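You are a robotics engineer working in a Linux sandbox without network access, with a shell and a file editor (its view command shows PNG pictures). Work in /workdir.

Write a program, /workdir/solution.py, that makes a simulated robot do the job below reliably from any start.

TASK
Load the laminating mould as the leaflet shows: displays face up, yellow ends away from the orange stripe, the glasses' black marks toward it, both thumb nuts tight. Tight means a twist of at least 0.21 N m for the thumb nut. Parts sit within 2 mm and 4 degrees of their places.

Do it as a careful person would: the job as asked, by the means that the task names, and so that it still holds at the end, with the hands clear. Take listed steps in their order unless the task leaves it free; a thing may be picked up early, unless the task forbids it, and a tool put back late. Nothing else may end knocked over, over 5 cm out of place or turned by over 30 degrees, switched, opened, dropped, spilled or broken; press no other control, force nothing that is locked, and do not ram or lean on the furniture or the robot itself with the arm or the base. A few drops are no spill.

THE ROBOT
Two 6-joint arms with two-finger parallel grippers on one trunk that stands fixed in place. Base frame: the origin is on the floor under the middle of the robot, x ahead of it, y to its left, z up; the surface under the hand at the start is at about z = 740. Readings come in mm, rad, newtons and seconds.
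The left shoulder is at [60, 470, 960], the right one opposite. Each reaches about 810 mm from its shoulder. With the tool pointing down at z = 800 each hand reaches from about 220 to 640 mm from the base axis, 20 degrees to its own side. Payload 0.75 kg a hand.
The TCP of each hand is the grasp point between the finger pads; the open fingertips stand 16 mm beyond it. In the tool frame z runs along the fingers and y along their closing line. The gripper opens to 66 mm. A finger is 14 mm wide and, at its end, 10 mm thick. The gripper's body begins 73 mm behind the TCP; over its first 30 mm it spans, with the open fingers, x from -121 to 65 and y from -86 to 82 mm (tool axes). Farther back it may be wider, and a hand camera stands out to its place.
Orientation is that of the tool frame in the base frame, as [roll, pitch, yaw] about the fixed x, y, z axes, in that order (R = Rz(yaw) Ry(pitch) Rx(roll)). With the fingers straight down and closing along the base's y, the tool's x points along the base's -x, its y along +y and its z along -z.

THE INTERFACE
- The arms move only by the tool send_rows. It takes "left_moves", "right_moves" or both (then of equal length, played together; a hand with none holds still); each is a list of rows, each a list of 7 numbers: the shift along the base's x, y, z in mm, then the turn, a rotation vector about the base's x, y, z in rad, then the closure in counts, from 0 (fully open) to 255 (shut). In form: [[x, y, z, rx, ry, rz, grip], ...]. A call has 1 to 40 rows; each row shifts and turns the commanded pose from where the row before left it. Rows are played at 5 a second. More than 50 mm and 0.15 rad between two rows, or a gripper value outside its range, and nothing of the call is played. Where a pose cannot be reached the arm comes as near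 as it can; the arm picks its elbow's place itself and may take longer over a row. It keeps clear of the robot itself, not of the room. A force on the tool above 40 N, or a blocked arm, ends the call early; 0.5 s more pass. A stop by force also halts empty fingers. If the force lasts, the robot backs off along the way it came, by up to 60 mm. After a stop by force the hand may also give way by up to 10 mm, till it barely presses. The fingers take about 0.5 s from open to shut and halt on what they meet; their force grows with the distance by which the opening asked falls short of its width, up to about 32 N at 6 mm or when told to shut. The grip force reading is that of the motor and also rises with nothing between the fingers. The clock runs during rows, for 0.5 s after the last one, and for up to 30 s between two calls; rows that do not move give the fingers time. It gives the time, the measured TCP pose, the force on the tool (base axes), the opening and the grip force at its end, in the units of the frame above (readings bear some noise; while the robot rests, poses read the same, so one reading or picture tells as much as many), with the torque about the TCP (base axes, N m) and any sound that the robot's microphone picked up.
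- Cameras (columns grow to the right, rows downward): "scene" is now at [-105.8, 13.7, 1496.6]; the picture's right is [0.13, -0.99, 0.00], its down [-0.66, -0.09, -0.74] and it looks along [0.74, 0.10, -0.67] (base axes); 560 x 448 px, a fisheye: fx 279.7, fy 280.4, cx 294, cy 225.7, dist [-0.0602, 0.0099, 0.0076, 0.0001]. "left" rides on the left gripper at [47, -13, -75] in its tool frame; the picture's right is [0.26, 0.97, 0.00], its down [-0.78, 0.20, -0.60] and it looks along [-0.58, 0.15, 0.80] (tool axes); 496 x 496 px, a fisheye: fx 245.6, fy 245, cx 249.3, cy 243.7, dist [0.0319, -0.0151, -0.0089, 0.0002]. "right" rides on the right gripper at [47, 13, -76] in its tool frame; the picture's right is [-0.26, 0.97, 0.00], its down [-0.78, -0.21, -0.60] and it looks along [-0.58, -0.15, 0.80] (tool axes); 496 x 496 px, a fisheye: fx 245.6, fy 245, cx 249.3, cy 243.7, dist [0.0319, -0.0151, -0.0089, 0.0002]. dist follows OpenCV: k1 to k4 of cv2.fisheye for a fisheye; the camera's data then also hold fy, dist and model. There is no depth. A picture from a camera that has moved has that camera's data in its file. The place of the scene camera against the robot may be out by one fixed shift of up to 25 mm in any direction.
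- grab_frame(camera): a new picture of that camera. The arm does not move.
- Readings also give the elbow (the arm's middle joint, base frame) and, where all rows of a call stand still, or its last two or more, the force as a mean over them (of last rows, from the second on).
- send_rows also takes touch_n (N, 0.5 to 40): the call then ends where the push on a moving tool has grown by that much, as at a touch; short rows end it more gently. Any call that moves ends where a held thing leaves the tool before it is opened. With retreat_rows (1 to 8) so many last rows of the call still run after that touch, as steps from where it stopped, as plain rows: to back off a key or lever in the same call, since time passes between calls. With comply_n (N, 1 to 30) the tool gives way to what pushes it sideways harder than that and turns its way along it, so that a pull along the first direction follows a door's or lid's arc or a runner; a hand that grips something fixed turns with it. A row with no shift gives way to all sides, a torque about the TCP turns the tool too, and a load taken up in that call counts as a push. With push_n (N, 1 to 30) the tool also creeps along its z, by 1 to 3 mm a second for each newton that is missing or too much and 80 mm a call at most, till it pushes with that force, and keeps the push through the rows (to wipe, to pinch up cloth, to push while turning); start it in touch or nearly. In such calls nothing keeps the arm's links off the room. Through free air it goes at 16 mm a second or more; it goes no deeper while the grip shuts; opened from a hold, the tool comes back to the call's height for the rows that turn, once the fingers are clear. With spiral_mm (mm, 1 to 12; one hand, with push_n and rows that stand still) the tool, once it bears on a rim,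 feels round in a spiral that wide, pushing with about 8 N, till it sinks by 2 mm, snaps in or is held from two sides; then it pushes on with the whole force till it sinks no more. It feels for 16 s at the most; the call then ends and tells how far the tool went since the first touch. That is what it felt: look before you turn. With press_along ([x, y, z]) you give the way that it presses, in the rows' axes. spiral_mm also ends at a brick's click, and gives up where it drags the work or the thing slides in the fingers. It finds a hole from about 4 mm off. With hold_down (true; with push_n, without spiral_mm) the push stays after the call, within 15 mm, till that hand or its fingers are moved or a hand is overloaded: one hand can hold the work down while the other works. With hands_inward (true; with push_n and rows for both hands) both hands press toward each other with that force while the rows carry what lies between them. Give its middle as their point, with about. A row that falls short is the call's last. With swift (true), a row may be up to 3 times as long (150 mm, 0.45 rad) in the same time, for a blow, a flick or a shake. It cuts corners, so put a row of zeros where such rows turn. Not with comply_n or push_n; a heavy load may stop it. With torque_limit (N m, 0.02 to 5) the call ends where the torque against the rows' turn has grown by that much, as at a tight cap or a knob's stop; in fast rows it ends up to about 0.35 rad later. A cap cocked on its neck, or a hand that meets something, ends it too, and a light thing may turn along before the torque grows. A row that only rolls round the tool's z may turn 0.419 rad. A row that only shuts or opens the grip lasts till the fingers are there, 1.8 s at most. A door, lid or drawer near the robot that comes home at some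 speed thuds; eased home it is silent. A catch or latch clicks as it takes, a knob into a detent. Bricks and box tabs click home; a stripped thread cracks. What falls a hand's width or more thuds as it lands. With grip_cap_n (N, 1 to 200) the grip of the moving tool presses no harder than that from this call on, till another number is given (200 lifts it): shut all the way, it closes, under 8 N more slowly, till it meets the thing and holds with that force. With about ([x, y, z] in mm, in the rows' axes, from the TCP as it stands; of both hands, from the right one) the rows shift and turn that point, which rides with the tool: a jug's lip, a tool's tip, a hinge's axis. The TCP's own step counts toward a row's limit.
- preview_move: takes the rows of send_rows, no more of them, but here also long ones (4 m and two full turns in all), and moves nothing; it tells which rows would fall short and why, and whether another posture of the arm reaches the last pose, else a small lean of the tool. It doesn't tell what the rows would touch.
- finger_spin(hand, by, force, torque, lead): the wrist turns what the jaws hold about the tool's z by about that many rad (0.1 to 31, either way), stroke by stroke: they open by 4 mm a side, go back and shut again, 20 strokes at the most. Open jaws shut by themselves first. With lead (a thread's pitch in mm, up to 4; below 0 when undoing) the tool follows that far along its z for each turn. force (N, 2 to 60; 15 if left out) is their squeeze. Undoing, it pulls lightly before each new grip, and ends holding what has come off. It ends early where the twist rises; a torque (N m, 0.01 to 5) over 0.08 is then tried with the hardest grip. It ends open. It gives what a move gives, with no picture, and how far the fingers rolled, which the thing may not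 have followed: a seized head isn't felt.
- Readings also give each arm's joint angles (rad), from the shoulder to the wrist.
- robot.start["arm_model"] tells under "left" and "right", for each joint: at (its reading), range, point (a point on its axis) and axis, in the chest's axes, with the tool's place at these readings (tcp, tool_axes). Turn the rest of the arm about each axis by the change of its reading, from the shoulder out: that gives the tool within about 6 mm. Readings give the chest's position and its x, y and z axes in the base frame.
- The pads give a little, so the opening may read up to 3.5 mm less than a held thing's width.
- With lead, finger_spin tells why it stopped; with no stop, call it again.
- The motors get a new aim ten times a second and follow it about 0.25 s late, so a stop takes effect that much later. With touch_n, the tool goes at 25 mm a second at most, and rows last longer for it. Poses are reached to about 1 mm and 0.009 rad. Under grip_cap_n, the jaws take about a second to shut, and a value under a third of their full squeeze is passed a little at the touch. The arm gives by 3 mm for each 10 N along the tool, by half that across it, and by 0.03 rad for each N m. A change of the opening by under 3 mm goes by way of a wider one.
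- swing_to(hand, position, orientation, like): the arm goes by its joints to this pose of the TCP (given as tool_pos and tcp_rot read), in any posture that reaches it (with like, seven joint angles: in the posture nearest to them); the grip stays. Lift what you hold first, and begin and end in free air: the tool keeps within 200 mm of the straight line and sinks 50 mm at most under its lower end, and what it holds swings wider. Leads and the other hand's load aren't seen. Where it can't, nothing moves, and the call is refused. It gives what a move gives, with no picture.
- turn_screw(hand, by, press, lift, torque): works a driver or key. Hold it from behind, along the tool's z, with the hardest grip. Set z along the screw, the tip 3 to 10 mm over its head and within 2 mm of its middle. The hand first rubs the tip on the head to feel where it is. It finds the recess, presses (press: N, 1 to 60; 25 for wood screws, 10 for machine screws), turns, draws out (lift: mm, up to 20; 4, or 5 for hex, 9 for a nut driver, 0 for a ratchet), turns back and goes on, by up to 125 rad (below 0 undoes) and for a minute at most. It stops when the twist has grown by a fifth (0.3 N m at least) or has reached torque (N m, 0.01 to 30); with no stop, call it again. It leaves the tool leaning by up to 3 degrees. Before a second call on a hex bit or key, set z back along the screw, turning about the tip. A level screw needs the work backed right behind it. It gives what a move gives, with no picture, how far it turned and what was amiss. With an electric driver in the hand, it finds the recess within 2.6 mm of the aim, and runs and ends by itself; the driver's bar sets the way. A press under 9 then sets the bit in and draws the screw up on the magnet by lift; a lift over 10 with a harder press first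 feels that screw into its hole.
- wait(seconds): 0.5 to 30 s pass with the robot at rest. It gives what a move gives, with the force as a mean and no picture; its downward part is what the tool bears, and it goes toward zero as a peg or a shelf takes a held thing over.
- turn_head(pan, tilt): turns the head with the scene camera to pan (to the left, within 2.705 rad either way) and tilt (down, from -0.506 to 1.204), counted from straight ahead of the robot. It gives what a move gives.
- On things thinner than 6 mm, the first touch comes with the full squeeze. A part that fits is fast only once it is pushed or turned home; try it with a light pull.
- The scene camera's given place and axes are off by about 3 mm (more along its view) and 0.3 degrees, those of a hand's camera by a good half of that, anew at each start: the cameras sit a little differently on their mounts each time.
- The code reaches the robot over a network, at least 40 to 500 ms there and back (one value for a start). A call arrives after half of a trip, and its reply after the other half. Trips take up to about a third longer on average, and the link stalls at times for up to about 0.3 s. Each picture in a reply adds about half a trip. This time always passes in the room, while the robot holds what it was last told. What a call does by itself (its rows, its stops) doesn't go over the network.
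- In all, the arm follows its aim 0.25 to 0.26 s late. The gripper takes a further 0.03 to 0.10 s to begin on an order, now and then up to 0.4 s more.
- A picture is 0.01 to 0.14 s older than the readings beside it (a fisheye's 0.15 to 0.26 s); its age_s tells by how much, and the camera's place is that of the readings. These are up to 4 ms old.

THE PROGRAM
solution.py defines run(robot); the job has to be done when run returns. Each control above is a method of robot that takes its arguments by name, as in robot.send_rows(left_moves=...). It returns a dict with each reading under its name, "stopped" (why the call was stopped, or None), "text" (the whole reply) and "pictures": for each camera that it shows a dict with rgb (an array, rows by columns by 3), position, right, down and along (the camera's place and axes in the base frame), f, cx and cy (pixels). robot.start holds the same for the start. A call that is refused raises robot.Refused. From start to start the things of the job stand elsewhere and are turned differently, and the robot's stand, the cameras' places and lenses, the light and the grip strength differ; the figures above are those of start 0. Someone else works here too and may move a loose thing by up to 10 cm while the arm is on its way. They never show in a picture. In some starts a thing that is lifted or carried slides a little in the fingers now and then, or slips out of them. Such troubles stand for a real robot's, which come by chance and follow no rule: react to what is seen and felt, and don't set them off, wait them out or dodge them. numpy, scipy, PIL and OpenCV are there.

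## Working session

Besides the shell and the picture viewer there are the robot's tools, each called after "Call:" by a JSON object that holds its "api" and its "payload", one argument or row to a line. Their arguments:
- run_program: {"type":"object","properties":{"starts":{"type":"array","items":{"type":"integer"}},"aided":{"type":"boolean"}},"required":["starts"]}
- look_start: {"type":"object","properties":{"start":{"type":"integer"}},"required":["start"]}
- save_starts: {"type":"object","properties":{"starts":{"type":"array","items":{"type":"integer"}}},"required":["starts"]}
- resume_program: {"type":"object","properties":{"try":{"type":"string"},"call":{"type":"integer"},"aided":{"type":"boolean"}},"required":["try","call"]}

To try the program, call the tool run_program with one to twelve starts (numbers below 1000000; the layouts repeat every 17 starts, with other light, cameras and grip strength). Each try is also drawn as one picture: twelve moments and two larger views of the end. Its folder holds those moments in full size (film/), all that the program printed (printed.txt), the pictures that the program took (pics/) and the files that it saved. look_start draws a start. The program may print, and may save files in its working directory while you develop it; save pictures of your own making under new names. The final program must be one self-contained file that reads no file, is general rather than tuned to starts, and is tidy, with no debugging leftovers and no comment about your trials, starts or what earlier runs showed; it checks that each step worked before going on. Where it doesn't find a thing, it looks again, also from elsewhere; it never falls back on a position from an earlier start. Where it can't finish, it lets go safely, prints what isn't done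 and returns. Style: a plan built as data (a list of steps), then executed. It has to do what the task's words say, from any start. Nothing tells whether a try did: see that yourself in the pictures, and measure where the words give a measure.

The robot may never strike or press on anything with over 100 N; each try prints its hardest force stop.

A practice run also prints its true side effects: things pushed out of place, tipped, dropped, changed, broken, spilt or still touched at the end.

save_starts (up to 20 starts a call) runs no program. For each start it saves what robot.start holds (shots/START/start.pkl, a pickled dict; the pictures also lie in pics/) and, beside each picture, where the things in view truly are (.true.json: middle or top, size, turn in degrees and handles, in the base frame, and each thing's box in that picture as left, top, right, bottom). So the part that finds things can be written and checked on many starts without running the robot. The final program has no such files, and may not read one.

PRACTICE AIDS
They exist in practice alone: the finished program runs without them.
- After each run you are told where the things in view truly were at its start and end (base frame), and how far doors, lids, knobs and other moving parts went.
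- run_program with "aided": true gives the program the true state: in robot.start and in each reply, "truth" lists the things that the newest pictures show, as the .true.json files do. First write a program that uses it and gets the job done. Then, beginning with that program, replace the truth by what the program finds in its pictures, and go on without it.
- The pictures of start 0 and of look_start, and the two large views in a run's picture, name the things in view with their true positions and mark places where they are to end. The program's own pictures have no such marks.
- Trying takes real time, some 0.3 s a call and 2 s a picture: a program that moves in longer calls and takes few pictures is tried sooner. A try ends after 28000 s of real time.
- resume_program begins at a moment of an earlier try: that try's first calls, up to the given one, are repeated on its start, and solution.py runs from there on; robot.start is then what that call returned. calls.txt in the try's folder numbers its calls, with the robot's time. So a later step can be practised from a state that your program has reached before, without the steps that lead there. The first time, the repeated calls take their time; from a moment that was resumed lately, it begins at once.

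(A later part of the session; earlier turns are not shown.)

```bash
cd /workdir && cat src/85_job.py src/74_shoves.py
```

```text
# ---------------------------------------------------------------- the job

@dataclass
class Step:
    """What is to be done to all things of one kind. A place lists, in the mould's frame, the poses that are right for it."""
    text: str
    work: callable          # makes one move toward it, and tells whether it is all done
    kind: Kind
    places: list


def open_places(bench, step):
    done = [thing.local[:2, 3] for thing in bench.all(step.kind) if thing.carrier is bench.mould]
    return [place for place in step.places if all(norm(place[0, :2, 3] - at) > 10 for at in done)]


def choose(bench, step):
    """The thing to load next and its place: the easiest pair of the best sharing out."""
    things, places = [thing for thing in bench.all(step.kind) if thing.carrier is not bench.mould], open_places(bench, step)
    risks = np.zeros((len(things), len(places)))
    for row, thing in zip(risks, things):
        routes = Routes(bench, thing, *bench.covers(thing))
        legs = [routes.best(bench.mould.T @ place) for place in places]
        row[:] = [leg.risk if leg else 12 for leg in legs]

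    def order(pair):
        thing = things[pair[0]]
        on_mould = thing.carrier is not None or norm(thing.T[:2, 3] - bench.mould.T[:2, 3]) < 130
        return risks[pair] + 20 * len(bench.covers(thing)) - 100 * on_mould

    i, j = min(zip(*linear_sum_assignment(risks)), key=order)
    return things[i], places[j]


def advance(bench, thing, place):
    """Makes one move toward getting a thing to its place."""
    def goals(other):
        places = [place] if other is thing else next(step.places for step in PLAN if step.kind is other.kind)
        return bench.mould.T @ np.concatenate(places)

    held = [arm.load for arm in bench.arms if arm.load]
    first = (held + [other for other in [thing] + bench.covers(thing) if not other.under] + [thing])[0]
    move = next_move(bench, first, goals, first is not thing)
    note('MOVE', describe(move) if move else None)
    if move is None:
        arm = bench.arm_for(first)
        if not held:
            bench.view_of(arm, apply(first.T, first.shape.corners), 150, 240)
            look_at(bench, arm, first)
        raise Trouble(f"no hand gets at the {first.kind.name}")
    if held:
        put(bench, move)
    elif not move.thing.fresh:
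        inspect(bench, move.arm, move.thing, move.thing.T @ (move.tools[0] if isinstance(move, Shove) else move.hold.before))
    else:
        (shove if isinstance(move, Shove) else take)(bench, move)


def load(bench, step):
    """Puts the things in their places."""
    if not open_places(bench, step):
        return True
    for thing, place in itertools.product(bench.all(step.kind), open_places(bench, step)):
        if not (thing.carrier or thing.seat_failed) and min(max(misplaced(thing, bench.mould.T @ T)) for T in place) < 6:
            check_seat(bench, thing, place)
            return False
    if all(thing.carrier is bench.mould for thing in bench.all(step.kind)):
        seek(bench, step.kind, bench.mould.T)
    if bench.task is None or bench.task[0] not in bench.things or bench.task[0].carrier is bench.mould:
        bench.task = choose(bench, step)
    advance(bench, *bench.task)
    return False


def tighten(bench, step):
    """Turns the nuts down their studs till they are tight."""
    if not load(bench, step):
        return False
    loose = [nut for nut in bench.all(step.kind) if not nut.tight]
    if loose:
        stroke(bench, loose[0])
    return not loose


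def in_bays(z, *turns):
    return [np.array([flat(x, 0, z, turn) for turn in turns]) for x in (-BAY, BAY)]


ON_STUDS = [np.array([flat(x, 0, THREAD, turn) for turn in np.arange(12) * np.pi / 6]) for x in (-STUD_X, STUD_X)]
PLAN = [
    Step("set the end guides on their pins, arms inward", load, GUIDE,
         [np.array([flat(x, y, DECK, np.pi * (y > 0))]) for x in (-BAY, BAY) for y in (PIN_Y, -PIN_Y)]),
    Step("lay a pad in each bay", load, PAD, in_bays(BED, 0, np.pi)),
    Step("lay the displays on the pads, yellow ends away from the stripe", load, DISPLAY, in_bays(BED + 4, 0)),
    Step("lay the glasses on the displays, black marks toward the stripe", load, GLASS, in_bays(BED + 6, 0)),
    Step("set the press plate over the studs", load, PLATE, [np.array([flat(0, 0, BED + 7, turn) for turn in (0, np.pi)])]),
    Step("set a thumb nut on each stud", load, NUT, ON_STUDS),
    Step("tighten both thumb nuts", tighten, NUT, ON_STUDS),
]


def seek(bench, kind, last):
    """Looks for the missing things of a kind: first about the pose where one last was, then all over the table."""
    for far in (50, 150, 1200):
        low, high = np.maximum(last[:2, 3] - far, LOW), np.minimum(last[:2, 3] + far, HIGH)
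        views = bench.survey(low, high) + ([bench.overview(0, 0.8)] if kind.big else [])
        if discover_on_top(bench, views, kind, low, high) or far > 50 and discover(bench, views, [kind], low, high):
            return
    raise Trouble(f"a {kind.name} is not to be found")


def recover(bench, thing):
    """Finds a thing again that was moved or has slipped out of the fingers."""
    if thing is bench.mould:
        find_mould(bench)
        return
    last, arm = thing.T, thing.carrier
    bench.forget(thing)
    if arm in bench.arms:
        arm.load = None
        let_go(bench, arm, OPEN, 30)
    seek(bench, thing.kind, last)


def carry_out(bench, step):
    """Does one step of the plan; a trouble leads to a new look and a new try."""
    troubles, lost = 0, None
    for _ in range(40 * step.kind.count):
        try:
            if lost:
                thing, lost = lost, None
                recover(bench, thing)
            if step.work(bench, step):
                return
        except Trouble as trouble:
            note('TROUBLE', trouble)
            troubles, lost = troubles + 1, trouble.thing if isinstance(trouble, Lost) else None
            if troubles > 10:
                raise
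    raise Trouble("it took too many moves")


def set_down(bench, arm):
    """Lets go of what the hand still holds, just over a free spot or else over what lies below it."""
    thing = arm.load
    leg = Routes(bench, thing).best(thing.T[None], aside=True)
    if leg:
        bench.travel(arm, arm.solve(shift(z=30) @ leg.to @ inv(thing.local)))
    arm.follow(arm.line(shift(z=2 - bench.ground().over_all(arm.T, arm.gap, arm.load_points(), 2)) @ arm.T), 6)
    let_go(bench, arm, OPEN, 50)


def withdraw(bench, arm):
    """Takes a hand away from the work, empty."""
    with contextlib.suppress(Trouble):
        if arm.load:
            set_down(bench, arm)
    with contextlib.suppress(Trouble):
        bench.travel(arm, arm.parked)


def run(robot):
    bench, left = Bench(robot), list(PLAN)
    try:
        take_stock(bench)
        while left:
            carry_out(bench, left[0])
            left.pop(0)
    except (Trouble, robot.Refused) as trouble:
        print(f"Stopped: {trouble}. Not done:", "; ".join(step.text for step in left))
    for arm in sorted(bench.arms, key=lambda arm: arm.load is None):
        withdraw(bench, arm)

# ---------------------------------------------------------------- drawing a sheet to where it can be taken

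@dataclass
class Shove:
    """Both fingertips press on a sheet and draw it along. The poses are given in the sheet's frame at the start."""
    risk: float
    thing: Thing
    arm: Arm
    gap: float
    tools: np.ndarray
    to: np.ndarray


def slid(T, x, y, yaw):
    return pose(turns(2, yaw) @ T[:3, :3], T[:3, 3] + [x, y, 0])


def sliding(ground, start, move):
    """The poses through which a sheet goes when it is drawn along, or None if it would run into something."""
    steps = int((norm(move[:2]) + 60 * abs(move[2])) / 4) + 1
    path = [start]
    for _ in range(steps):
        T = slid(path[-1], *move / steps)
        rim = apply(T, GLASS.shape.points[~GLASS.shape.marked] * [1, 1, 0])
        before = path[-1][2, 3] - (rim[:, :2] - path[-1][:2, 3]) @ path[-1][:2, 2] / path[-1][2, 2]
        if (ground.height(rim, 1) > np.maximum(rim[:, 2], before) + 1.3).any():
            return None
        path.append(ground.resting(T, 25))


def pressings(around, arm, path):
    """The ways in which a hand can press on a sheet all along its path: (risk, gap, the tool's poses)."""
    for y, spin in itertools.product((0, -38, 38), np.arange(24) * np.pi / 12):
        across = (path @ flat(0, 0, 0, spin))[:, :3, 1]
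        level = unit(np.cross(across, [0, 0, 1]))
        frames = poses(np.stack([level, across, np.cross(level, across)], 2), (path @ [0, y, around.thing.kind.height, 1])[:, :3])
        gap = min(OPEN, 2 * (20 / max(abs(np.sin(spin)), 0.1) - 10), 2 * ((56 - abs(y)) / max(abs(np.cos(spin)), 0.1) - 10))
        for lean in (0.3, -0.3, 0.45, -0.45, -0.6, -0.74, -0.87):
            tools = frames @ tool_at((0, 0, 0), 0, lean)
            risk = reach(arm, tools).max()
            if risk < np.inf and around.ground.over_hand(tools, gap).min() > 5:
                yield risk + lean ** 2 + (OPEN - gap) / 40 + abs(y) / 20, gap, tools


def best_shove(bench, sheet):
    """The safest way to draw a sheet to a place where a hand can take it, or None."""
    routes = Routes(bench, sheet)
    around, plain, start = routes.around, routes.plain, routes.around.ground.resting(sheet.T, 100)

    def taking(places):
        return np.min([(routes.setting(arm, places, plain) + plain.risk).min(1) for arm in bench.arms], 0)

    moves = bench.random.uniform(-1, 1, (3000, 3)) * [140, 140, 0.9] * bench.random.uniform(0.3, 1, (3000, 1))
    moves = moves[(norm(moves[:, :2]) > 70 * np.abs(moves[:, 2])) & (norm(moves[:, :2]) > 12)]
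    moves = moves[np.argsort(norm(moves[:, :2]) + 60 * np.abs(moves[:, 2]))]
    ends = np.array([flat(*start[:2, 3] + move[:2], start[2, 3], yaw_of(start) + move[2]) for move in moves])
    within_reach = np.min([reach(arm, ends[:, None] @ plain.after).min(1) for arm in bench.arms], 0) < np.inf
    found, rim = [], at_height(SHEET, 0)
    for move, end in zip(moves[within_reach], ends[within_reach]):
        if len(found) < 40 and bench.top.bare(apply(end, rim)).all() and (path := sliding(around.ground, start, move)) is not None:
            risk = np.minimum(taking(path[[-1, len(path) * 3 // 4]]), [np.inf, 6]) @ [0.7, 0.3]
            crossed = (around.loose.height(apply(end, SHEET_FACE), 3) > 0).mean()
            if risk < np.inf:
                found.append((risk + len(path) / 16 + 4 * crossed, path))
    shoves = []
    for risk, path in sorted(found, key=lambda f: f[0])[:5]:
        for arm in bench.arms:
            shoves += [Shove(1.5 + sheet.shoves + risk + more, sheet, arm, gap, inv(sheet.T) @ tools, inv(sheet.T) @ path[-1])
                       for more, gap, tools in pressings(around, arm, path)]
    return min(shoves, key=lambda shove: shove.risk, default=None)


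def next_move(bench, thing, goals, aside=False):
    """What to do next to get a thing to a goal: carry it, draw it along, or carry a neighbour out of the way."""
    leg = Routes(bench, thing).best(goals(thing), aside)
    if thing.carrier in bench.arms or leg and leg.hold.risk < 2.5:
        return leg
    moves = [(leg.hold.risk, leg)] if leg else []
    if thing.kind in SHEETS and (shove := best_shove(bench, thing)):
        moves.append((shove.risk, shove))
    for other in bench.neighbours(thing):
        if not other.under:
            then = Routes(bench, thing, other).best(goals(thing), aside)
            first = then and then.hold.risk < 3 and Routes(bench, other).best(goals(other), True)
            if first:
                moves.append((then.hold.risk + first.hold.risk + STOP_RISK, first))
    return min(moves, key=lambda move: move[0], default=(0, None))[1]
```

```bash
cd /workdir && cat src/70_holds.py src/72_routes.py src/55_ground.py
```

```text
# ---------------------------------------------------------------- ways to hold a thing

@dataclass
class Grip:
    """How a kind of thing is held."""
    width: float            # between the fingers
    force: float            # N
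    press: float            # how much deeper than its hold the hand is sent
    release: float          # the opening at which it is let go
    drop: float             # how high over its place in the mould it is let go, to slide home on the pins or guides
    aside: float = 1.7      # how far to the side of that it may then be,
    above: float = 4.5      # and how far above
    seat: tuple = (2.2, 2.8)    # how far to the side of its place and above it the pictures may show it in the end


GRIPS = {GUIDE: Grip(14.2, 20, 0, 22, 10, 1.9), PLATE: Grip(19.4, 40, 0, 34, 1, 3.4, 6.5, (3.2, 3.2)),
         NUT: Grip(29.8, 15, 0, OPEN, 0, 3.0, 1.7, (3.0, 2.5)), PAD: Grip(58, 10, 2.5, OPEN, 8, seat=(2.5, 3.5)),
         DISPLAY: Grip(58, 10, 2.5, OPEN, 5, seat=(2.2, 3.3)), GLASS: Grip(58, 10, 2.5, OPEN, 3.5, seat=(2.2, 2.4))}
LEANS = (0, -0.15, 0.15, -0.3, 0.3, -0.45, 0.45, -0.6, -0.74, -0.87)


def tool_at(point, spin, lean):
    """The tool's pose with its fingertips' lowest edge at a point. Without spin the fingers close along y;
    they lean about that line, below 0 with the camera's side down."""
    R = turns(2, spin) @ turns(1, lean) @ DOWN
    return pose(R, np.array(point) - R @ [-7 * np.sign(lean), 0, TIP])


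class Holds:
    """Poses of the tool in a thing's frame, before and after the jaws have turned the thing straight;
    the opening at which they come down, what they hold between them, and how risky each is."""

    def __init__(self, before, after, gap, width, risk):
        self.before, self.after, self.gap, self.width, self.risk = (np.array(a) for a in (before, after, gap, width, risk))

    def __getitem__(self, i):
        return Holds(self.before[i], self.after[i], self.gap[i], self.width[i], self.risk[i])


@functools.cache
def holds(kind, plain=False):
    """The ways to hold a kind of thing; the plain ones are those for a thing that lies clear of others."""
    found = []

    def offer(point, spins, gap, risk, skew=0.0, roll=0.0, width=GRIPS[kind].width):
        for spin, lean in itertools.product(spins, LEANS) if risk <= (0 if plain else 3.5) else ():
            after = pose(turns(1, roll), (0, 0, -29 * abs(roll))) @ tool_at(point, spin, lean)
            before = shift(*point) @ flat(0, 0, 0, skew) @ inv(shift(*point)) @ after
            droop = abs(lean) * norm(np.array(point[:2])) / 15 * (kind in SHEETS)
            found.append((before, after, gap, width, risk + (8 if kind is PLATE else 1.6) * lean ** 2 + droop))

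    along, across = (0, np.pi), (np.pi / 2, -np.pi / 2)
    if kind in SHEETS:
        for y, skew, roll in itertools.product((0, -10, 10, -20, 20, -32, 32), (0, -0.11, 0.11, -0.22, 0.22), (0, -0.06, 0.06, -0.12, 0.12)):
            offer((0, y, 0), across, OPEN, (y / 25) ** 2 + 40 * skew ** 2 + 80 * roll ** 2, skew, roll)
    elif kind is GUIDE:
        for x, z, gap, skew in itertools.product((0, -9, 9), (8, 12), (34, 24), (0, -0.3, 0.3, -0.6, 0.6)):
            if gap > 30 or not skew:
                offer((x, 0, z), along, gap + 15 * abs(skew), abs(x) / 25 + (z - 8) / 8 + (34 - gap) / 25 + 3 * skew ** 2, skew)
        for x, z, skew in itertools.product((-33.2, 33.2), (8, 12), (0, -0.3, 0.3)):
            offer((x, 7, z), along, 48, 2.6 + (z - 8) / 8 + 3 * skew ** 2, skew, width=28.1)
    elif kind is PLATE:
        offer((0, 0, 17), across, 40, 0)
        offer((0, 0, 19), along, OPEN, 3.5, width=63.6)
    else:
        for gap in (46, 38):
            offer((0, 0, 6), np.arange(12) * np.pi / 6, gap, (46 - gap) / 25)
    return Holds(*zip(*found))


def reach(arm, tools, lift=28):
    """How risky it is to work at each pose of the tool: endless if it, or the place above it, is at the arm's limits."""
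    outward = 4 * unit((tools[..., :3, 3] - arm.linkage.shoulder) * [1, 1, 0])
    low, high = (arm.solve(poses(tools[..., :3, :3], tools[..., :3, 3] + outward + [0, 0, up])) for up in (-3, lift))
    room = np.minimum(arm.linkage.room(low), arm.linkage.room(high))
    risk = 0.6 * np.exp(-np.maximum(room, 0) / 0.06) + 2.5 * near_trunk(tools)
    return np.where((room > 0) & (np.abs(high - low).max(-1) < 0.5), risk, np.inf)


class Surroundings:
    """What stands about a thing that is to be taken or put down."""

    def __init__(self, bench, thing, *without):
        others = [other for other in bench.things if other not in (thing, *without) and other.carrier not in bench.arms]
        self.thing, self.ground = thing, Ground(others)
        self.loose = Ground([other for other in others if other.kind not in (REST, MOULD) and other.carrier is None], 0)

    def risk(self, arm, tools, gap, width):
        """How risky it is for the fingers to come down, or to open, at each pose of the tool."""
        risk = reach(arm, tools)
        if self.thing.kind is PLATE:
            risk += (np.maximum(norm((tools[..., :3, 3] - arm.linkage.shoulder)[..., :2]) - 560, 0) / 50) ** 2
        gap, width = np.broadcast_to(gap, risk.shape), np.broadcast_to(width, risk.shape)
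        for opening, held in set(zip(gap[risk < np.inf], width[risk < np.inf])):
            chosen = (risk < np.inf) & (gap == opening) & (width == held)
            risk[chosen] += self.crowding(tools[chosen], opening, held)
        return risk

    def crowding(self, tools, gap, width):
        kind = self.thing.kind
        tips = fingertips(gap, width)
        near, wide = (self.ground.over(tools, tips, grow) for grow in (1, 3))
        hand = self.ground.over_hand(tools, gap) - GRIPS[kind].press
        risk = np.where(hand > 0, 0.5 * np.exp(-np.maximum(hand, 0) / 4), np.inf)
        if kind not in SHEETS:
            return np.where(near > -1, risk + 0.8 * (wide < 0) + 0.8 * (near < 0), np.inf)
        bite = kind.height + np.minimum(self.ground.over(tools, fingertips(width + 1), 1), near + 1.5)
        risk += np.interp(bite, (0, 1, 3), (3, 0.5, 0)) + 1.0 * (kind.height + wide < -1.5)
        risk += np.interp(bite, (2.2, 3.5), (2, 0)) * np.abs(tools[:, 2, 0])
        return np.where(bite > -0.2, risk + 2.0 * (self.loose.over(tools, tips, 2) < GRIPS[kind].press + 0.5), np.inf)

# ---------------------------------------------------------------- routes: which hand, which hold, and which stops on the way

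STOP_RISK = 2.0


def free_spots(bench, around, count=350):
    """Poses in which the thing would stand firmly and clear of others: on the table, the sheet rest or the press plate."""
    kind, draw = around.thing.kind, bench.random.uniform
    places = np.c_[draw(LOW, HIGH, (6000, 2)), np.zeros(6000)]
    places = places[bench.top.bare(places) & (around.loose.height(places, 18) == 0)]
    spots, under = poses(turns(2, draw(-np.pi, np.pi, len(places))), places), skin(kind.shape)
    points = np.float32(under @ np.swapaxes(spots[:, :3, :3], 1, 2) + places[:, None])
    spots[:, 2, 3] = z = (around.ground.height(points, 3) - under[:, 2]).max(1)
    touching = around.ground.height(points) - under[:, 2] > z[:, None] - 0.7
    firm = np.ones(len(spots), bool)
    for way in disc(0, 0, 1, 8):
        extent = under[:, :2] @ way
        firm &= np.where(touching, extent, 0).max(1) >= min(11, 0.9 * extent[under[:, 2] == 0].max())
    off_mould = Ground([bench.mould], 0).height(points, 12).max(1) == 0
    on_plate = (kind is NUT) & (np.abs(z - TABLE - 41) < 5)
    clear = bench.top.bare(points).all(1) & (around.loose.height(points, 18).max(1) == 0) & (off_mould | on_plate)
    return spots[firm & clear][:count]


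def spots_across(bench, around):
    """Poses in which a sheet or the plate would lie crosswise on the mould, where both hands get at it."""
    ways = (-np.pi / 2, np.pi / 2)
    if around.thing.kind is PLATE:
        return np.array([bench.mould.T @ flat(x, 0, DECK + GUIDE.height, way) for x, way in lattice((-30, -15, 0, 15, 30), ways)])
    offered = lattice((-6, 0, 6), (-0.3, -0.15, 0, 0.15, 0.3), ways)
    return np.array([around.ground.resting(bench.mould.T @ flat(0, y, BED, skew + way), 25) for y, skew, way in offered])


@dataclass
class Leg:
    """One carry: the hand, its hold, and where it puts the thing."""
    risk: float
    thing: Thing
    arm: Arm
    hold: Holds
    to: np.ndarray
    final: bool


class Routes:
    """The ways in which a thing can get to a goal, with up to two stops at which the hold or the hand is changed."""

    def __init__(self, bench, thing, *without):
        self.bench, self.thing, self.kind = bench, thing, thing.kind
        self.around = Surroundings(bench, thing, *without)
        self.plain = holds(self.kind, True)

    def spots(self):
        spots = free_spots(self.bench, self.around)
        return np.r_[spots, spots_across(self.bench, self.around)] if self.kind in (PLATE, *SHEETS) else spots

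    def at_spots(self):
        return {arm: self.setting(arm, self.spots, self.plain) for arm in self.bench.arms}

    def setting(self, arm, places, held):
        """The risk of putting the thing down, for each place and each hold."""
        gap = np.minimum(GRIPS[self.kind].release - GRIPS[self.kind].width + held.width, OPEN)
        return self.around.risk(arm, places[:, None] @ held.after, gap, held.width)

    def finishing(self, arm, goals, held):
        """The same for the goals, where the hand should be upright: for a nut it has to be."""
        lean = np.arccos(np.clip(-held.after[:, 2, 2], -1, 1))
        risk = self.setting(arm, shift(z=GRIPS[self.kind].drop) @ goals, held) + 2.5 * lean ** 2
        return np.where((lean > 0.12) & (self.kind is NUT), np.inf, risk)

    def remaining(self, goals):
        """For each spot, the risk of getting from it to a goal."""
        left = np.full(len(self.spots), np.inf)
        for _ in range(2):
            ways = []
            for arm, at in self.at_spots.items():
                onward = np.minimum(self.finishing(arm, goals, self.plain).min(0), (at + left[:, None]).min(0, initial=np.inf))
                ways.append((at + self.plain.risk + onward).min(1))
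            left = STOP_RISK + np.minimum(*ways)
        return left

    def takings(self, arm):
        """The better holds in which a hand can take the thing where it lies, each with its whole risk."""
        offered = holds(self.kind)
        risk = offered.risk + self.around.risk(arm, self.thing.T @ offered.before, offered.gap, offered.width)
        risk += self.thing.misses * self.bench.random.uniform(0.5, 1.5, len(risk))
        order = np.argsort(risk)[:np.isfinite(risk).sum()]
        order = order[np.sort(np.unique(offered.after[order, :3, :3].round(3).reshape(len(order), 9), axis=0, return_index=True)[1])]
        found = offered[order]
        found.risk = risk[order]
        return found

    def safest(self, arm, held, places, onward, final):
        risk = held.risk + onward + norm(places[:, None, :2, 3] - self.thing.T[:2, 3]) / 1500
        place, hold = np.unravel_index(risk.argmin(), risk.shape)
        return Leg(risk.min(), self.thing, arm, held[hold], places[place], final)

    def best(self, goals, aside=False):
        """The first leg of the best route, or None. With aside it ends at a stop, wherever the goals are."""
        carrier, legs, tipped = self.thing.carrier, [], False
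        if carrier in self.bench.arms:
            held = inv(self.thing.local)
            tipped = norm(held[2, :3] - carrier.hold.after[2, :3]) > 0.11
            held[2, 3] -= min(apply(held, fingertips(carrier.gap))[:, 2].min(), 0)
            choices = {carrier: Holds([held], [held], [OPEN], [carrier.hold.width], [0.0])}
        else:
            choices = {arm: self.takings(arm) for arm in self.bench.arms}
        choices = {arm: held for arm, held in choices.items() if len(held.risk)}
        for arm, held in choices.items() if not aside else ():
            legs.append(self.safest(arm, held, goals, self.finishing(arm, goals, held) + 4 * tipped, True))
        least = min((held.risk.min() for held in choices.values()), default=np.inf)
        if min((leg.risk for leg in legs), default=np.inf) > least + STOP_RISK + 0.5 and len(self.spots):
            left = np.minimum(self.remaining(goals), 50 if aside or carrier in self.bench.arms else np.inf)
            left[aside & (norm(self.spots[:, :2, 3] - self.bench.mould.T[:2, 3]) < 80)] = np.inf
            for arm, held in choices.items():
                legs.append(self.safest(arm, held, self.spots, self.setting(arm, shift(z=2) @ self.spots, held) + left[:, None], False))
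        return min((leg for leg in legs if leg.risk < np.inf), key=lambda leg: leg.risk, default=None)

# ---------------------------------------------------------------- room to move

def along_edges(corners, step):
    """Points on the lines between all corners of a convex body, one for each cell of that size."""
    pairs = np.array(list(itertools.combinations(corners, 2)))
    t = np.linspace(0, 1, 2 + int(2 * norm(pairs[:, 0] - pairs[:, 1]).max() / step))[:, None]
    points = np.r_[corners, (pairs[:, :1] + t * (pairs[:, 1:] - pairs[:, :1])).reshape(-1, 3)]
    return points[np.unique(np.floor(points / step), axis=0, return_index=True)[1]]


@functools.cache
def skin(shape):
    """Points on the underside of a shape."""
    low, high = shape.corners.min(0), shape.corners.max(0)
    grid = lattice(*(np.linspace(a + 0.3, b - 0.3, int((b - a) / 6) + 2) for a, b in zip(low[:2], high[:2])), (0,))
    columns = grid[:, None] + np.outer(np.arange(0, high[2]), [0, 0, 1])
    inside = shape.depth(columns.reshape(-1, 3) + [0, 0, 0.05]).reshape(len(grid), -1) > 0
    return columns[np.arange(len(grid)), inside.argmax(1)][inside.any(1)]


def lattice(*axes):
    return np.array(list(itertools.product(*axes)), float)


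TIP = 16.5
FINGERTIP = lattice(np.linspace(-7, 7, 5), np.linspace(0, 10, 4), (TIP, 10, 3))
FINGER = np.vstack([along_edges(part, 8.0) for part in FINGER_PARTS])
FINGER = np.r_[FINGER[FINGER[:, 2] < 0], lattice((-7, 0, 7), (0, 5, 10), (-4, -11))]
BODY = lattice(np.linspace(-121, 65, 12), np.linspace(-86, 86, 11), (-73, -103))


SHEET_FACE = lattice(np.linspace(-28.7, 28.7, 29), np.linspace(-62.7, 62.7, 41), (0,))
SHEET_FACE = SHEET_FACE[norm(np.maximum(np.abs(SHEET_FACE[:, :2]) - [22.6, 56.6], 0)) < 6.4]


def both_fingers(points, gap):
    return np.r_[on_finger(points, 1, gap), on_finger(points, -1, gap)]


def fingertips(*gaps):
    return np.vstack([both_fingers(FINGERTIP, gap) for gap in gaps])


def near_trunk(tools):
    """Whether the hand comes so near to the robot's body that the arm may stop short."""
    return tools[..., 0, :] @ [-30, 0, -80, 1] < 262


class Ground:
    """A map of the things' heights, one cell to a millimetre."""

    CORNER, SIZE = np.array([50, -850]), (900, 1700)

    def __init__(self, things, floor=TABLE):
        self.maps = {0: np.full(self.SIZE, floor, np.float32)}
        for thing in things:
            self.paint(thing.shape, thing.T)

    def paint(self, shape, T):
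        for solid in shape.solids:
            corners = apply(T, solid.points)[:, :2] - self.CORNER
            low, high = np.maximum(corners.min(0).astype(int), 0), np.minimum(corners.max(0).astype(int) + 2, self.SIZE)
            if (high <= low).any():
                continue
            inside = np.zeros(high - low, np.uint8)
            cv2.fillConvexPoly(inside, cv2.convexHull(np.rint((corners - low)[:, ::-1]).astype(np.int32)), 1)
            i, j = np.nonzero(inside)
            planes = solid.planes * [1, 1, 1, -1] @ inv(T)
            planes = planes[planes[:, 2] > 0.3]
            z = (-(np.c_[i, j] + low + self.CORNER) @ planes[:, :2].T - planes[:, 3]) / planes[:, 2]
            np.maximum.at(self.maps[0], (i + low[0], j + low[1]), z.min(1, initial=apply(T, solid.points)[:, 2].max()))

    def height(self, points, grow=0):
        """The greatest height within grow mm of each point."""
        if grow not in self.maps:
            self.maps[grow] = cv2.dilate(self.maps[0], cv2.getStructuringElement(cv2.MORPH_ELLIPSE, (2 * grow + 1,) * 2))
        i, j = (np.clip(points[..., k] + (0.5 - self.CORNER[k]), 0, self.SIZE[k] - 1).astype(np.int32) for k in (0, 1))
        return self.maps[grow][i, j]

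    def over(self, T, points, grow):
        """For each pose, how high the points that ride on it stay over the ground."""
        T = T.astype(np.float32)
        placed = points.astype(np.float32) @ np.swapaxes(T[..., :3, :3], -1, -2) + T[..., None, :3, 3]
        return (placed[..., 2] - self.height(placed, grow)).min(-1)

    def over_hand(self, T, gap, grow=2):
        """The same for the hand without its fingertips."""
        return np.minimum(self.over(T, both_fingers(FINGER, gap), grow + 1), self.over(T, BODY, 12) - 4)

    def over_all(self, T, gap, load=None, grow=12):
        points = fingertips(gap)
        if load is not None:
            points = np.r_[points, load]
        return np.minimum(self.over(T, points, grow), self.over_hand(T, gap, grow - 1))

    def resting(self, T, stiffness):
        """The pose near T in which a sheet lies on the ground; stiffness keeps its tilt near that of T."""
        points = apply(T, SHEET_FACE)
        rises = np.float32(np.c_[self.height(points) - T[2, 3], T[:2, 3] - points[:, :2]])
        start = slope = -T[:2, 2] / T[2, 2]
        for step in (0.025, 0.006, 0.0015):
            slopes = slope + step * lattice(range(-4, 5), range(-4, 5))
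            heights = (np.float32(np.c_[np.ones(len(slopes)), slopes]) @ rises.T).max(1)
            best = (heights + stiffness * norm(slopes - start) ** 2).argmin()
            slope = slopes[best]
        return pose(rot(np.cross(T[:3, 2], unit(np.r_[-slope, 1]))) @ T[:3, :3], T[:3, 3] + [0, 0, heights[best]])
```

```bash
cd /workdir && cat src/50_arm.py src/60_bench.py
```

```text
# ---------------------------------------------------------------- driving an arm

class Servo:
    """Learns how far the command has to lead the joints, for their sag and their friction."""

    def __init__(self, linkage, q):
        self.linkage = linkage
        self.sag = -np.array([0, 3.2, 3.0, 12.0, 10.0, 0]) / 1000
        self.band = np.array([5.3, 12.5, 6.2, 2.6, 2.3, 5.3]) / 1000
        self.aim = self.command(q, 0)
        self.cov = np.diag(np.r_[np.zeros(6), 0.3 * self.sag, 0.2 * self.band + 0.0005] ** 2)
        self.doubt(4.0)

    def doubt(self, mm):
        self.cov[:6, :6] += spread(mm, mm / 7)

    def command(self, q, ways):
        """The pose to ask for, so that the joints get to q, each moving its way (-1, 0 or 1)."""
        c = np.clip(q + self.sag * self.linkage.weight(q) + self.band * ways, self.linkage.low, self.linkage.high - 0.004)
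        return self.linkage.tool(c)

    def learn(self, aim, q, ways):
        """Compares the joints with the command that led them there."""
        weight, c = self.linkage.weight(q), self.linkage.solve(aim)
        axes = np.eye(6)
        axes[:3, :3] = aim[:3, :3].T
        joints = np.linalg.solve(self.linkage.jacobian(c), axes)
        H = np.c_[-joints, np.diag(weight), np.diag(ways)]
        miss = c - q - self.sag * weight - self.band * ways
        noise = np.diag(np.where(ways == 0, self.band + 0.001, 0.0013) ** 2) + joints @ spread(0.6, 0.14) @ joints.T
        if miss @ np.linalg.solve(H @ self.cov @ H.T + noise, miss) > 20:
            self.doubt(3.0)
        gain = self.cov @ H.T @ np.linalg.inv(H @ self.cov @ H.T + noise)
        self.cov -= gain @ H @ self.cov
        d = gain @ miss
        self.aim = pose(self.aim[:3, :3] @ rot(d[3:6]), self.aim[:3, 3] + d[:3])
        self.sag, self.band = self.sag + d[6:12], np.maximum(self.band + d[12:], 0.001)


class Arm:
    """One arm with its hand and camera. Poses are true ones, postures are readings."""

    PLAY = np.diag((np.array([0.8, 0.8, 1.0, 1.5, 1.5, 1.5]) / 1000) ** 2)

    def __init__(self, robot, hand, belief):
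        self.robot, self.hand, self.belief = robot, hand, belief
        start = robot.start
        self.linkage = Linkage(start["arm_model"][hand], np.round(np.array(start["chest position"]), -1))
        self.read(start)
        self.servo = Servo(self.linkage, self.q)
        self.grip, self.load, self.hold = 0, None, None
        side = np.sign(self.linkage.shoulder[1])
        self.parked = self.linkage.solve(pose(rot((0, 0, 0.5 * side)) @ DOWN, self.linkage.shoulder + [210, 130 * side, 60]))
        self.lens = View(start["pictures"][hand])
        self.eye = self.mount = inv(self.linkage.tool(self.q)) @ self.lens.T
        # The errors: each joint's offset, its play just now, its give under the arm's weight; the camera's mount.
        self.error = np.zeros((3, 6))
        deviations = np.r_[[0.02, 0.02, 0.02, 0.04, 0.04, 0.04], np.zeros(6), [0, 0.001, 0.001, 0.01, 0.01, 0], [1.8, 1.8, 2.5], [0.005] * 3]
        belief.enrol(self, np.diag(deviations ** 2))
        belief.reset(self.slot[6:12], self.PLAY)
        self.find_fingers(self.lens)
        mask_gripper(self.lens, self.eye, OPEN)

    def correct(self, d):
        self.error += d[:18].reshape(3, 6)
        self.eye = self.eye @ nudge(d[18:])

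    def read(self, reply):
        self.q = self.linkage.angles(reply[self.hand + "_joint angles"])
        self.gap = reply[self.hand + "_finger_gap"]
        self.twist = reply[self.hand + "_moment"] @ self.linkage.tool(self.q)[:3, 2]
        self.reply = reply

    def bias(self, q):
        return self.error[0] + self.error[2] * self.linkage.weight(q)

    def pose_at(self, q):
        return self.linkage.tool(q + self.bias(q))

    def solve(self, T):
        q = self.linkage.solve(T)
        return q - self.bias(q)

    def frame(self, earlier=None):
        """The tool's frame now, or in an earlier posture."""
        q, play = (self.q, 1) if earlier is None or earlier is self.q else (earlier, 0)
        q = q + self.bias(q) + play * self.error[1]
        J, joints = np.zeros((6, len(self.belief.cov))), self.linkage.jacobian(q)
        J[:, self.slot[:18]] = np.c_[joints, play * joints, joints * self.linkage.weight(q)]
        return self.linkage.tool(q), J

    def camera(self, earlier=None):
        return self.belief.step(self.frame(earlier), self.eye, self.slot[18:])

    @property
    def T(self):
        return self.frame()[0]

    def load_points(self):
        """The outside of what the hand holds, in the tool frame."""
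        return apply(self.load.local, skin(self.load.shape)) if self.load else None

    def find_fingers(self, view):
        """Learns how the camera sits on the hand from the fingers in its picture."""
        T, _, cov = self.belief.relative(self.camera, self.frame)
        found = fit(view, finger_lines(self.gap), T, cov + spread(0.3, 0.3))
        if found and found.share > 0.3:
            self.belief.learn(self.camera, self.frame, found.T, found.info, spread(0.3, 0.3))

    def picture(self):
        """A picture of the hand's camera, taken once the arm has come to rest."""
        for _ in range(3):
            view = View(self.robot.grab_frame(camera=self.hand)["pictures"][self.hand], functools.partial(self.camera, self.q))
            note('cam', norm(between(self.linkage.tool(self.q) @ self.mount, view.T)[:3])) if norm(between(self.linkage.tool(self.q) @ self.mount, view.T)[:3]) > 3 else 0
            if norm(between(self.linkage.tool(self.q) @ self.mount, view.T)[:3]) < 5:
                break
            self.take(self.robot.wait(seconds=0.5))
        mask_gripper(view, self.eye, self.gap)
        return view

    def send(self, aims, grips, **options):
        """Plays commanded poses. Tells whether all of them were played."""
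        rows = []
        for aim, grip in zip(aims, grips):
            step = np.r_[aim[:3, 3] - self.servo.aim[:3, 3], rotvec(aim[:3, :3] @ self.servo.aim[:3, :3].T)]
            parts = int(max(norm(step[:3]) / 49, norm(step[3:]) / 0.148)) + 1
            rows += [[*(step / parts).tolist(), int(grip)]] * parts
            self.servo.aim, self.grip = aim, grip
        for first in range(0, len(rows), 40):
            self.take(self.robot.send_rows(**{self.hand + "_moves": rows[first:first + 40]}, **options))
            if self.reply["stopped"] or "out of reach" in self.reply["text"]:
                self.lose_aim()
                if self.load and "left the tool" in self.reply["text"]:
                    raise Lost(self.load)
                return False
        return True

    def take(self, reply):
        before = self.q
        self.read(reply)
        moved = np.flatnonzero(np.abs(self.q - before) > 0.002)
        self.error[1, moved] = 0
        self.belief.reset(self.slot[6 + moved], self.PLAY[np.ix_(moved, moved)])
        self.servo.doubt(min(1.0, 0.1 + 1.5 * np.abs(self.q - before).max()))

    def lose_aim(self):
        self.servo.aim = self.linkage.tool(self.q)
        self.servo.doubt(6.0)

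    def follow(self, path, pace, free=True):
        """Moves through the postures, at pace mm a row at the most and gently at both ends."""
        path = np.vstack([self.q, path])
        tools = self.linkage.tool(path)
        steps = np.maximum(norm(np.diff(tools[:, :3, 3], axis=0)), 330 * norm(np.diff(tools[:, :3, :3], axis=0)).max(1))
        run = np.r_[0, np.cumsum(steps + 1e-6)]
        marks, stride = [0.0], 0.0
        while marks[-1] < run[-1]:
            stride = min(pace, 2.2 * stride + 6, 0.6 * (run[-1] - marks[-1]) + 1.5)
            marks.append(marks[-1] + stride)
        path = np.array([np.interp(marks, run, joint) for joint in path.T]).T
        recent = path[1:] - path[np.maximum(np.arange(len(path) - 1) - 2, 0)]
        ahead = path[np.minimum(np.arange(1, len(path)) + 2, len(path) - 1)] - path[:-1]
        ways = np.where(np.abs(ahead) > 0.004, np.sign(ahead), np.sign(recent) * (np.abs(recent) > 0.0012))
        aims = list(self.servo.command(path[1:], ways))
        lead = aims[-1]
        aims += [lead, self.servo.command(path[-1], 0)] if free else [lead]
        before = self.q
        played = self.send(aims, [self.grip] * len(aims))
        if played and free:
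            self.servo.learn(lead, self.q, ways[-1] * (np.abs(self.q - before) > 0.001))
        return played

    def line(self, T):
        """Postures along the straight way to a pose."""
        start = self.pose_at(self.q)
        d = between(start, T)
        count = int(max(norm(d[:3]) / 5, norm(d[3:]) / 0.03)) + 1
        return self.solve(np.array([start @ nudge(d * (k + 1) / count) for k in range(count)]))

    def settle(self, T, within=1.0, tries=2):
        """Brings the tool to a pose close by. Gives how far off it stays (mm; height and turn count less)."""
        for attempt in range(tries + 1):
            off = np.hypot(norm((self.T - T)[:3, 3] * [1, 1, 0.25]), 40 * norm(between(self.T, T)[3:]))
            if off < within or attempt == tries:
                return off
            self.follow(self.line(T) - self.error[1], 12)

    def roll(self, angle, step, lead, **options):
        """Turns the hand about its axis, step rad a row, and advances by lead mm for each turn. Tells whether it got there."""
        angles = np.linspace(0, angle, int(angle / step) + 2)[1:]
        aims = [self.servo.aim @ flat(0, 0, lead * a / (2 * np.pi), a) for a in angles]
        return self.send(aims, [self.grip] * len(aims), **options)

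    def stay(self, rows, **options):
        """Lets the robot move the tool by feel, after which its aim is no longer known."""
        self.send([self.servo.aim] * rows, [self.grip] * rows, **options)
        self.lose_aim()

    def jaws(self, gap, rows=2, **options):
        grip = round(255 * (1 - np.clip(gap / OPEN, 0, 1)))
        self.send([self.servo.aim] * rows, [grip] * rows, **options)


class Head:
    """The scene camera, whose place is out by one shift."""

    def __init__(self, robot, belief):
        self.robot, self.belief, self.error = robot, belief, np.zeros(6)
        belief.enrol(self, spread(13, 0.3))

    def correct(self, d):
        self.error += d

    def camera(self, T):
        J = np.zeros((6, len(self.belief.cov)))
        J[:, self.slot] = np.eye(6)
        J[:3, self.slot[:3]] = T[:3, :3].T
        return shift(*self.error[:3]) @ T @ pose(rot(self.error[3:])), J

    def picture(self, pan, tilt):
        self.robot.turn_head(pan=pan, tilt=tilt)
        self.robot.wait(seconds=0.5)
        view = View(self.robot.grab_frame(camera="scene")["pictures"]["scene"])
        view.camera = functools.partial(self.camera, view.T)
        return view

# ---------------------------------------------------------------- the bench: arms, things, looking and travelling

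def sight_noise(T, shape):
    """What a picture cannot be trusted with, for a shape at T in the camera's frame."""
    way, far = unit(inv(T)[:3, 3]), norm(T[:3, 3])
    noise = spread(0.05 + 0.0012 * far, 0.15)
    noise[:3, :3] += np.outer(way, way) * far ** 2 * (0.004 ** 2 + (0.0012 * far / shape.radius) ** 2)
    return noise


class Bench:
    """What the robot knows of its table, and its ways of looking and of getting about."""

    def __init__(self, robot):
        self.robot, self.belief = robot, Belief()
        self.arms = [Arm(robot, hand, self.belief) for hand in HANDS]
        self.head = Head(robot, self.belief)
        self.things, self.mould, self.top = [], None, None
        self.task = None        # the thing that is being loaded, and its place
        self.random = np.random.default_rng(0)

    def add(self, kind, T, cov):
        self.things.append(Thing(self.belief, kind, T, cov))
        return self.things[-1]

    def forget(self, thing):
        self.things.remove(thing)
        self.uncover(thing)

    def neighbours(self, thing, within=150):
        return [t for t in self.all(GUIDE, NUT, *SHEETS) if t is not thing and t.carrier is None and norm(t.T[:2, 3] - thing.T[:2, 3]) < within]

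    def uncover(self, sheet):
        """Takes note that a sheet no longer lies on others."""
        for thing in self.things:
            thing.under = [other for other in thing.under if other is not sheet]

    def all(self, *kinds):
        return [thing for thing in self.things if thing.kind in kinds]

    def arm_for(self, thing):
        """The arm that is at a thing, or else the one that is nearer to it."""
        return min(self.arms, key=lambda arm: (norm((arm.T - thing.T)[:3, 3]) > 150, norm(arm.linkage.shoulder - thing.T[:3, 3])))

    def ground(self, *without, floor=TABLE):
        return Ground([t for t in self.things if t not in without and t.carrier not in self.arms], floor)

    def covers(self, sheet):
        """The sheets that lie on one, and those on them."""
        found = list(sheet.under)
        for cover in found:
            found += [other for other in cover.under if other not in found and other is not sheet]
        return found

    def lay(self, sheet):
        """Takes in that a loose sheet rests on what is under it, if that agrees with what was seen."""
        above = [other for other in self.all(*SHEETS) if other.carrier is None and sheet not in other.under and other is not sheet]
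        T = self.ground(sheet, *above).resting(sheet.T, 400)
        noise = spread([30, 30, 0.7], [1.0, 0.6, 30])
        d, cov = between(sheet.T, T), self.belief.relative(self.belief.base, sheet.frame)[2]
        note('  lay', sheet.kind.name, d[2:5] * [1, 57, 57], d @ np.linalg.solve(cov + noise, d))
        if d @ np.linalg.solve(cov + noise, d) < 25:
            self.belief.measure(self.belief.base, sheet.frame, T, noise)

    def blockers(self, view, T, shape, but=None, through=()):
        """What may hide a shape at T in the camera's frame. Things in through do so even from just behind it."""
        camera, centre = inv(view.camera()[0]), apply(T, shape.centre)
        found = []
        for thing in self.things:
            place = camera @ thing.T
            other = apply(place, thing.shape.centre)
            apart = np.arccos(np.clip(unit(centre) @ unit(other), -1, 1))
            if thing is not but and apart < 1.2 * (shape.radius / norm(centre) + thing.shape.radius / norm(other)):
                found.append((thing.shape, place, *((2.0, 0.2) if thing in through else (-0.2, 0))))
        return found

    def sight(self, view, thing, least=0.5):
        """Fits a thing to a picture and, if the fit is good, learns from it. Gives the fit and whether it was good."""
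        T, _, cov = self.belief.relative(view.camera, thing.frame)
        noise = sight_noise(T, thing.shape) + spread(3, 1) * (thing.kind is BOARD)
        blockers = self.blockers(view, T, thing.shape, thing, thing.under)
        found = fit(view, thing.shape, T, cov + noise, blockers)
        good = bool(found) and found.share > least and found.support > 60 and found.cost < 45
        if found:
            note('  fit', thing.kind.name, 'share', found.share, 'sup', int(found.support), 'cost', found.cost, between(T, found.T) * [1, 1, 1, 57, 57, 57], '' if good else 'BAD')
        if good:
            self.belief.learn(view.camera, thing.frame, found.T, found.info, noise)
        if good and thing.kind.mark:
            thing.ends = 0.7 * thing.ends + marks(view, thing.kind, found.T, blockers) @ [1, -1]
            if thing.ends < -0.5 and thing.kind in SHEETS:
                thing.turn(HALF_TURN)
                thing.ends *= -1
        return found, good

    def way(self, arm, goal, margin):
        """Postures that lead to a goal, no higher than it takes to pass over everything by the margin."""
        path = arm.q + (goal - arm.q) * np.linspace(0, 1, 60)[:, None]
        tools = arm.pose_at(path)
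        room = self.ground(floor=TABLE + 20 * (np.ptp(tools[:, :2, 3], axis=0).max() > 60)).over_all(tools, arm.gap, arm.load_points())
        run = np.r_[0, np.cumsum(norm(np.diff(tools[:, :3, 3], axis=0)) + 100 * norm(np.diff(tools[:, :3, :3], axis=0)).max(1))]
        wanted = np.minimum(margin, np.maximum(np.minimum(room[0] + 0.7 * run, room[-1] + 0.7 * (run[-1] - run)), 8))
        lift = np.maximum(np.maximum(wanted - room, 0) - 0.5 * np.abs(run[:, None] - run), 0).max(1)
        tools = np.concatenate([shift(z=h) @ T[None] for T, h in [(tools[0], lift[0] / 2), *zip(tools, lift), (tools[-1], lift[-1] / 2)]])
        return np.vstack([arm.solve(tools), goal])

    def travel(self, arm, goal):
        """Moves to a posture, by a higher way if it is stopped. The other arm makes way first."""
        for other in self.arms:
            if other is not arm and goal is not arm.parked and np.abs(other.q - other.parked).max() > 0.1:
                self.travel(other, other.parked)
        for margin in (30, 90):
            if arm.follow(self.way(arm, goal, margin), 45 if not arm.load else 18 if arm.load.kind is PLATE else 30) or norm((arm.T - arm.pose_at(goal))[:3, 3]) < 15:
                return
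        raise Trouble(f"the {arm.hand} arm does not get through")

    def overview(self, pan, tilt):
        """A picture of the head's camera, with the arms out of its way."""
        for arm in self.arms:
            if np.abs(arm.q - arm.parked).max() > 0.1:
                self.travel(arm, arm.parked)
        return self.head.picture(pan, tilt)

    def outlooks(self, arm, centres, near, far, count=3000):
        """Random postures from which the hand's camera has one of the points in the free part of its picture."""
        draw, centres = self.random.uniform, self.random.choice(centres, count)
        heading = np.arctan2(*(centres - arm.linkage.shoulder).T[1::-1]) + draw(-1.2, 1.2, count)
        R = turns(2, heading) @ turns(1, draw(-0.9, 0.3, count)) @ DOWN @ turns(2, draw(-np.pi, np.pi, count))
        ways = unit(np.c_[draw(-0.5, 0.35, count), draw(-0.4, 0.4, count), np.ones(count)])
        offsets = arm.eye[:3, 3] + ways * draw(near, far, count)[:, None]
        q = arm.solve(poses(R, centres - np.einsum("nij,nj->ni", R, offsets)))
        q = q[(arm.linkage.room(q) > 0.02) & ~near_trunk(arm.linkage.tool(q))]
        return q[self.ground().over_all(arm.pose_at(q), arm.gap, arm.load_points()) > 25]

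    def prospects(self, arm, q, points):
        """For each posture and point: whether the picture would show it, how steeply and from how far."""
        cameras = arm.pose_at(q) @ arm.eye
        sights = points - cameras[:, None, :3, 3]
        return arm.lens.shows(arm.lens.project(sights @ cameras[:, :3, :3])), -unit(sights)[..., 2], norm(sights)

    def view_of(self, arm, points, near, far, earlier=()):
        """Takes a picture of the points from a posture that is not far away and differs from the earlier ones."""
        q = self.outlooks(arm, points.mean(0)[None], near, far)
        if not len(q):
            raise Trouble("no place to look from")
        shown, steep, distance = self.prospects(arm, q, points)
        score = (shown * steep * np.sqrt(near / distance)).mean(1) - 0.03 * norm((q - arm.q) * [2, 2, 2, 1, 1, 0.6])
        for other in earlier:
            score -= 0.4 * np.exp(-norm((q - other) * [2, 2, 2, 1.5, 1.5, 0.7]) ** 2)
        self.travel(arm, q[score.argmax()])
        return arm.picture()

    def survey(self, low, high):
        """Takes pictures with the hands' cameras, till they show each place between two corners twice."""
        cells = lattice(np.arange(low[0], high[0], 25), np.arange(low[1], high[1], 25), (TABLE + 10,))
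        cells = cells[Ground(self.all(BOARD)).height(cells, 12) <= TABLE]
        wanting, views = np.full(len(cells), 2.0), []
        for arm in sorted(self.arms, key=lambda a: -norm(a.q - a.parked)):
            side = cells[:, 1] * np.sign(arm.linkage.shoulder[1]) > -30
            if not side.any():
                continue
            q = self.outlooks(arm, cells[side], 220, 330)
            shown, steep, distance = self.prospects(arm, q, cells)
            worth = shown * np.clip((steep - 0.6) / 0.2, 0, 1) * np.clip((420 - distance) / 120, 0, 1)
            chosen = []
            while len(chosen) < 9:
                gain = np.minimum(worth, wanting)[:, side].sum(1)
                if gain.max() < 6:
                    break
                chosen.append(q[gain.argmax()])
                wanting = np.maximum(wanting - worth[gain.argmax()], 0)
                worth[norm(q - chosen[-1]) < 0.4] = 0
            while chosen:
                self.travel(arm, chosen.pop(np.argmin([norm(goal - arm.q) for goal in chosen])))
                views.append(arm.picture())
                self.sight(views[-1], self.mould)
        return views
```

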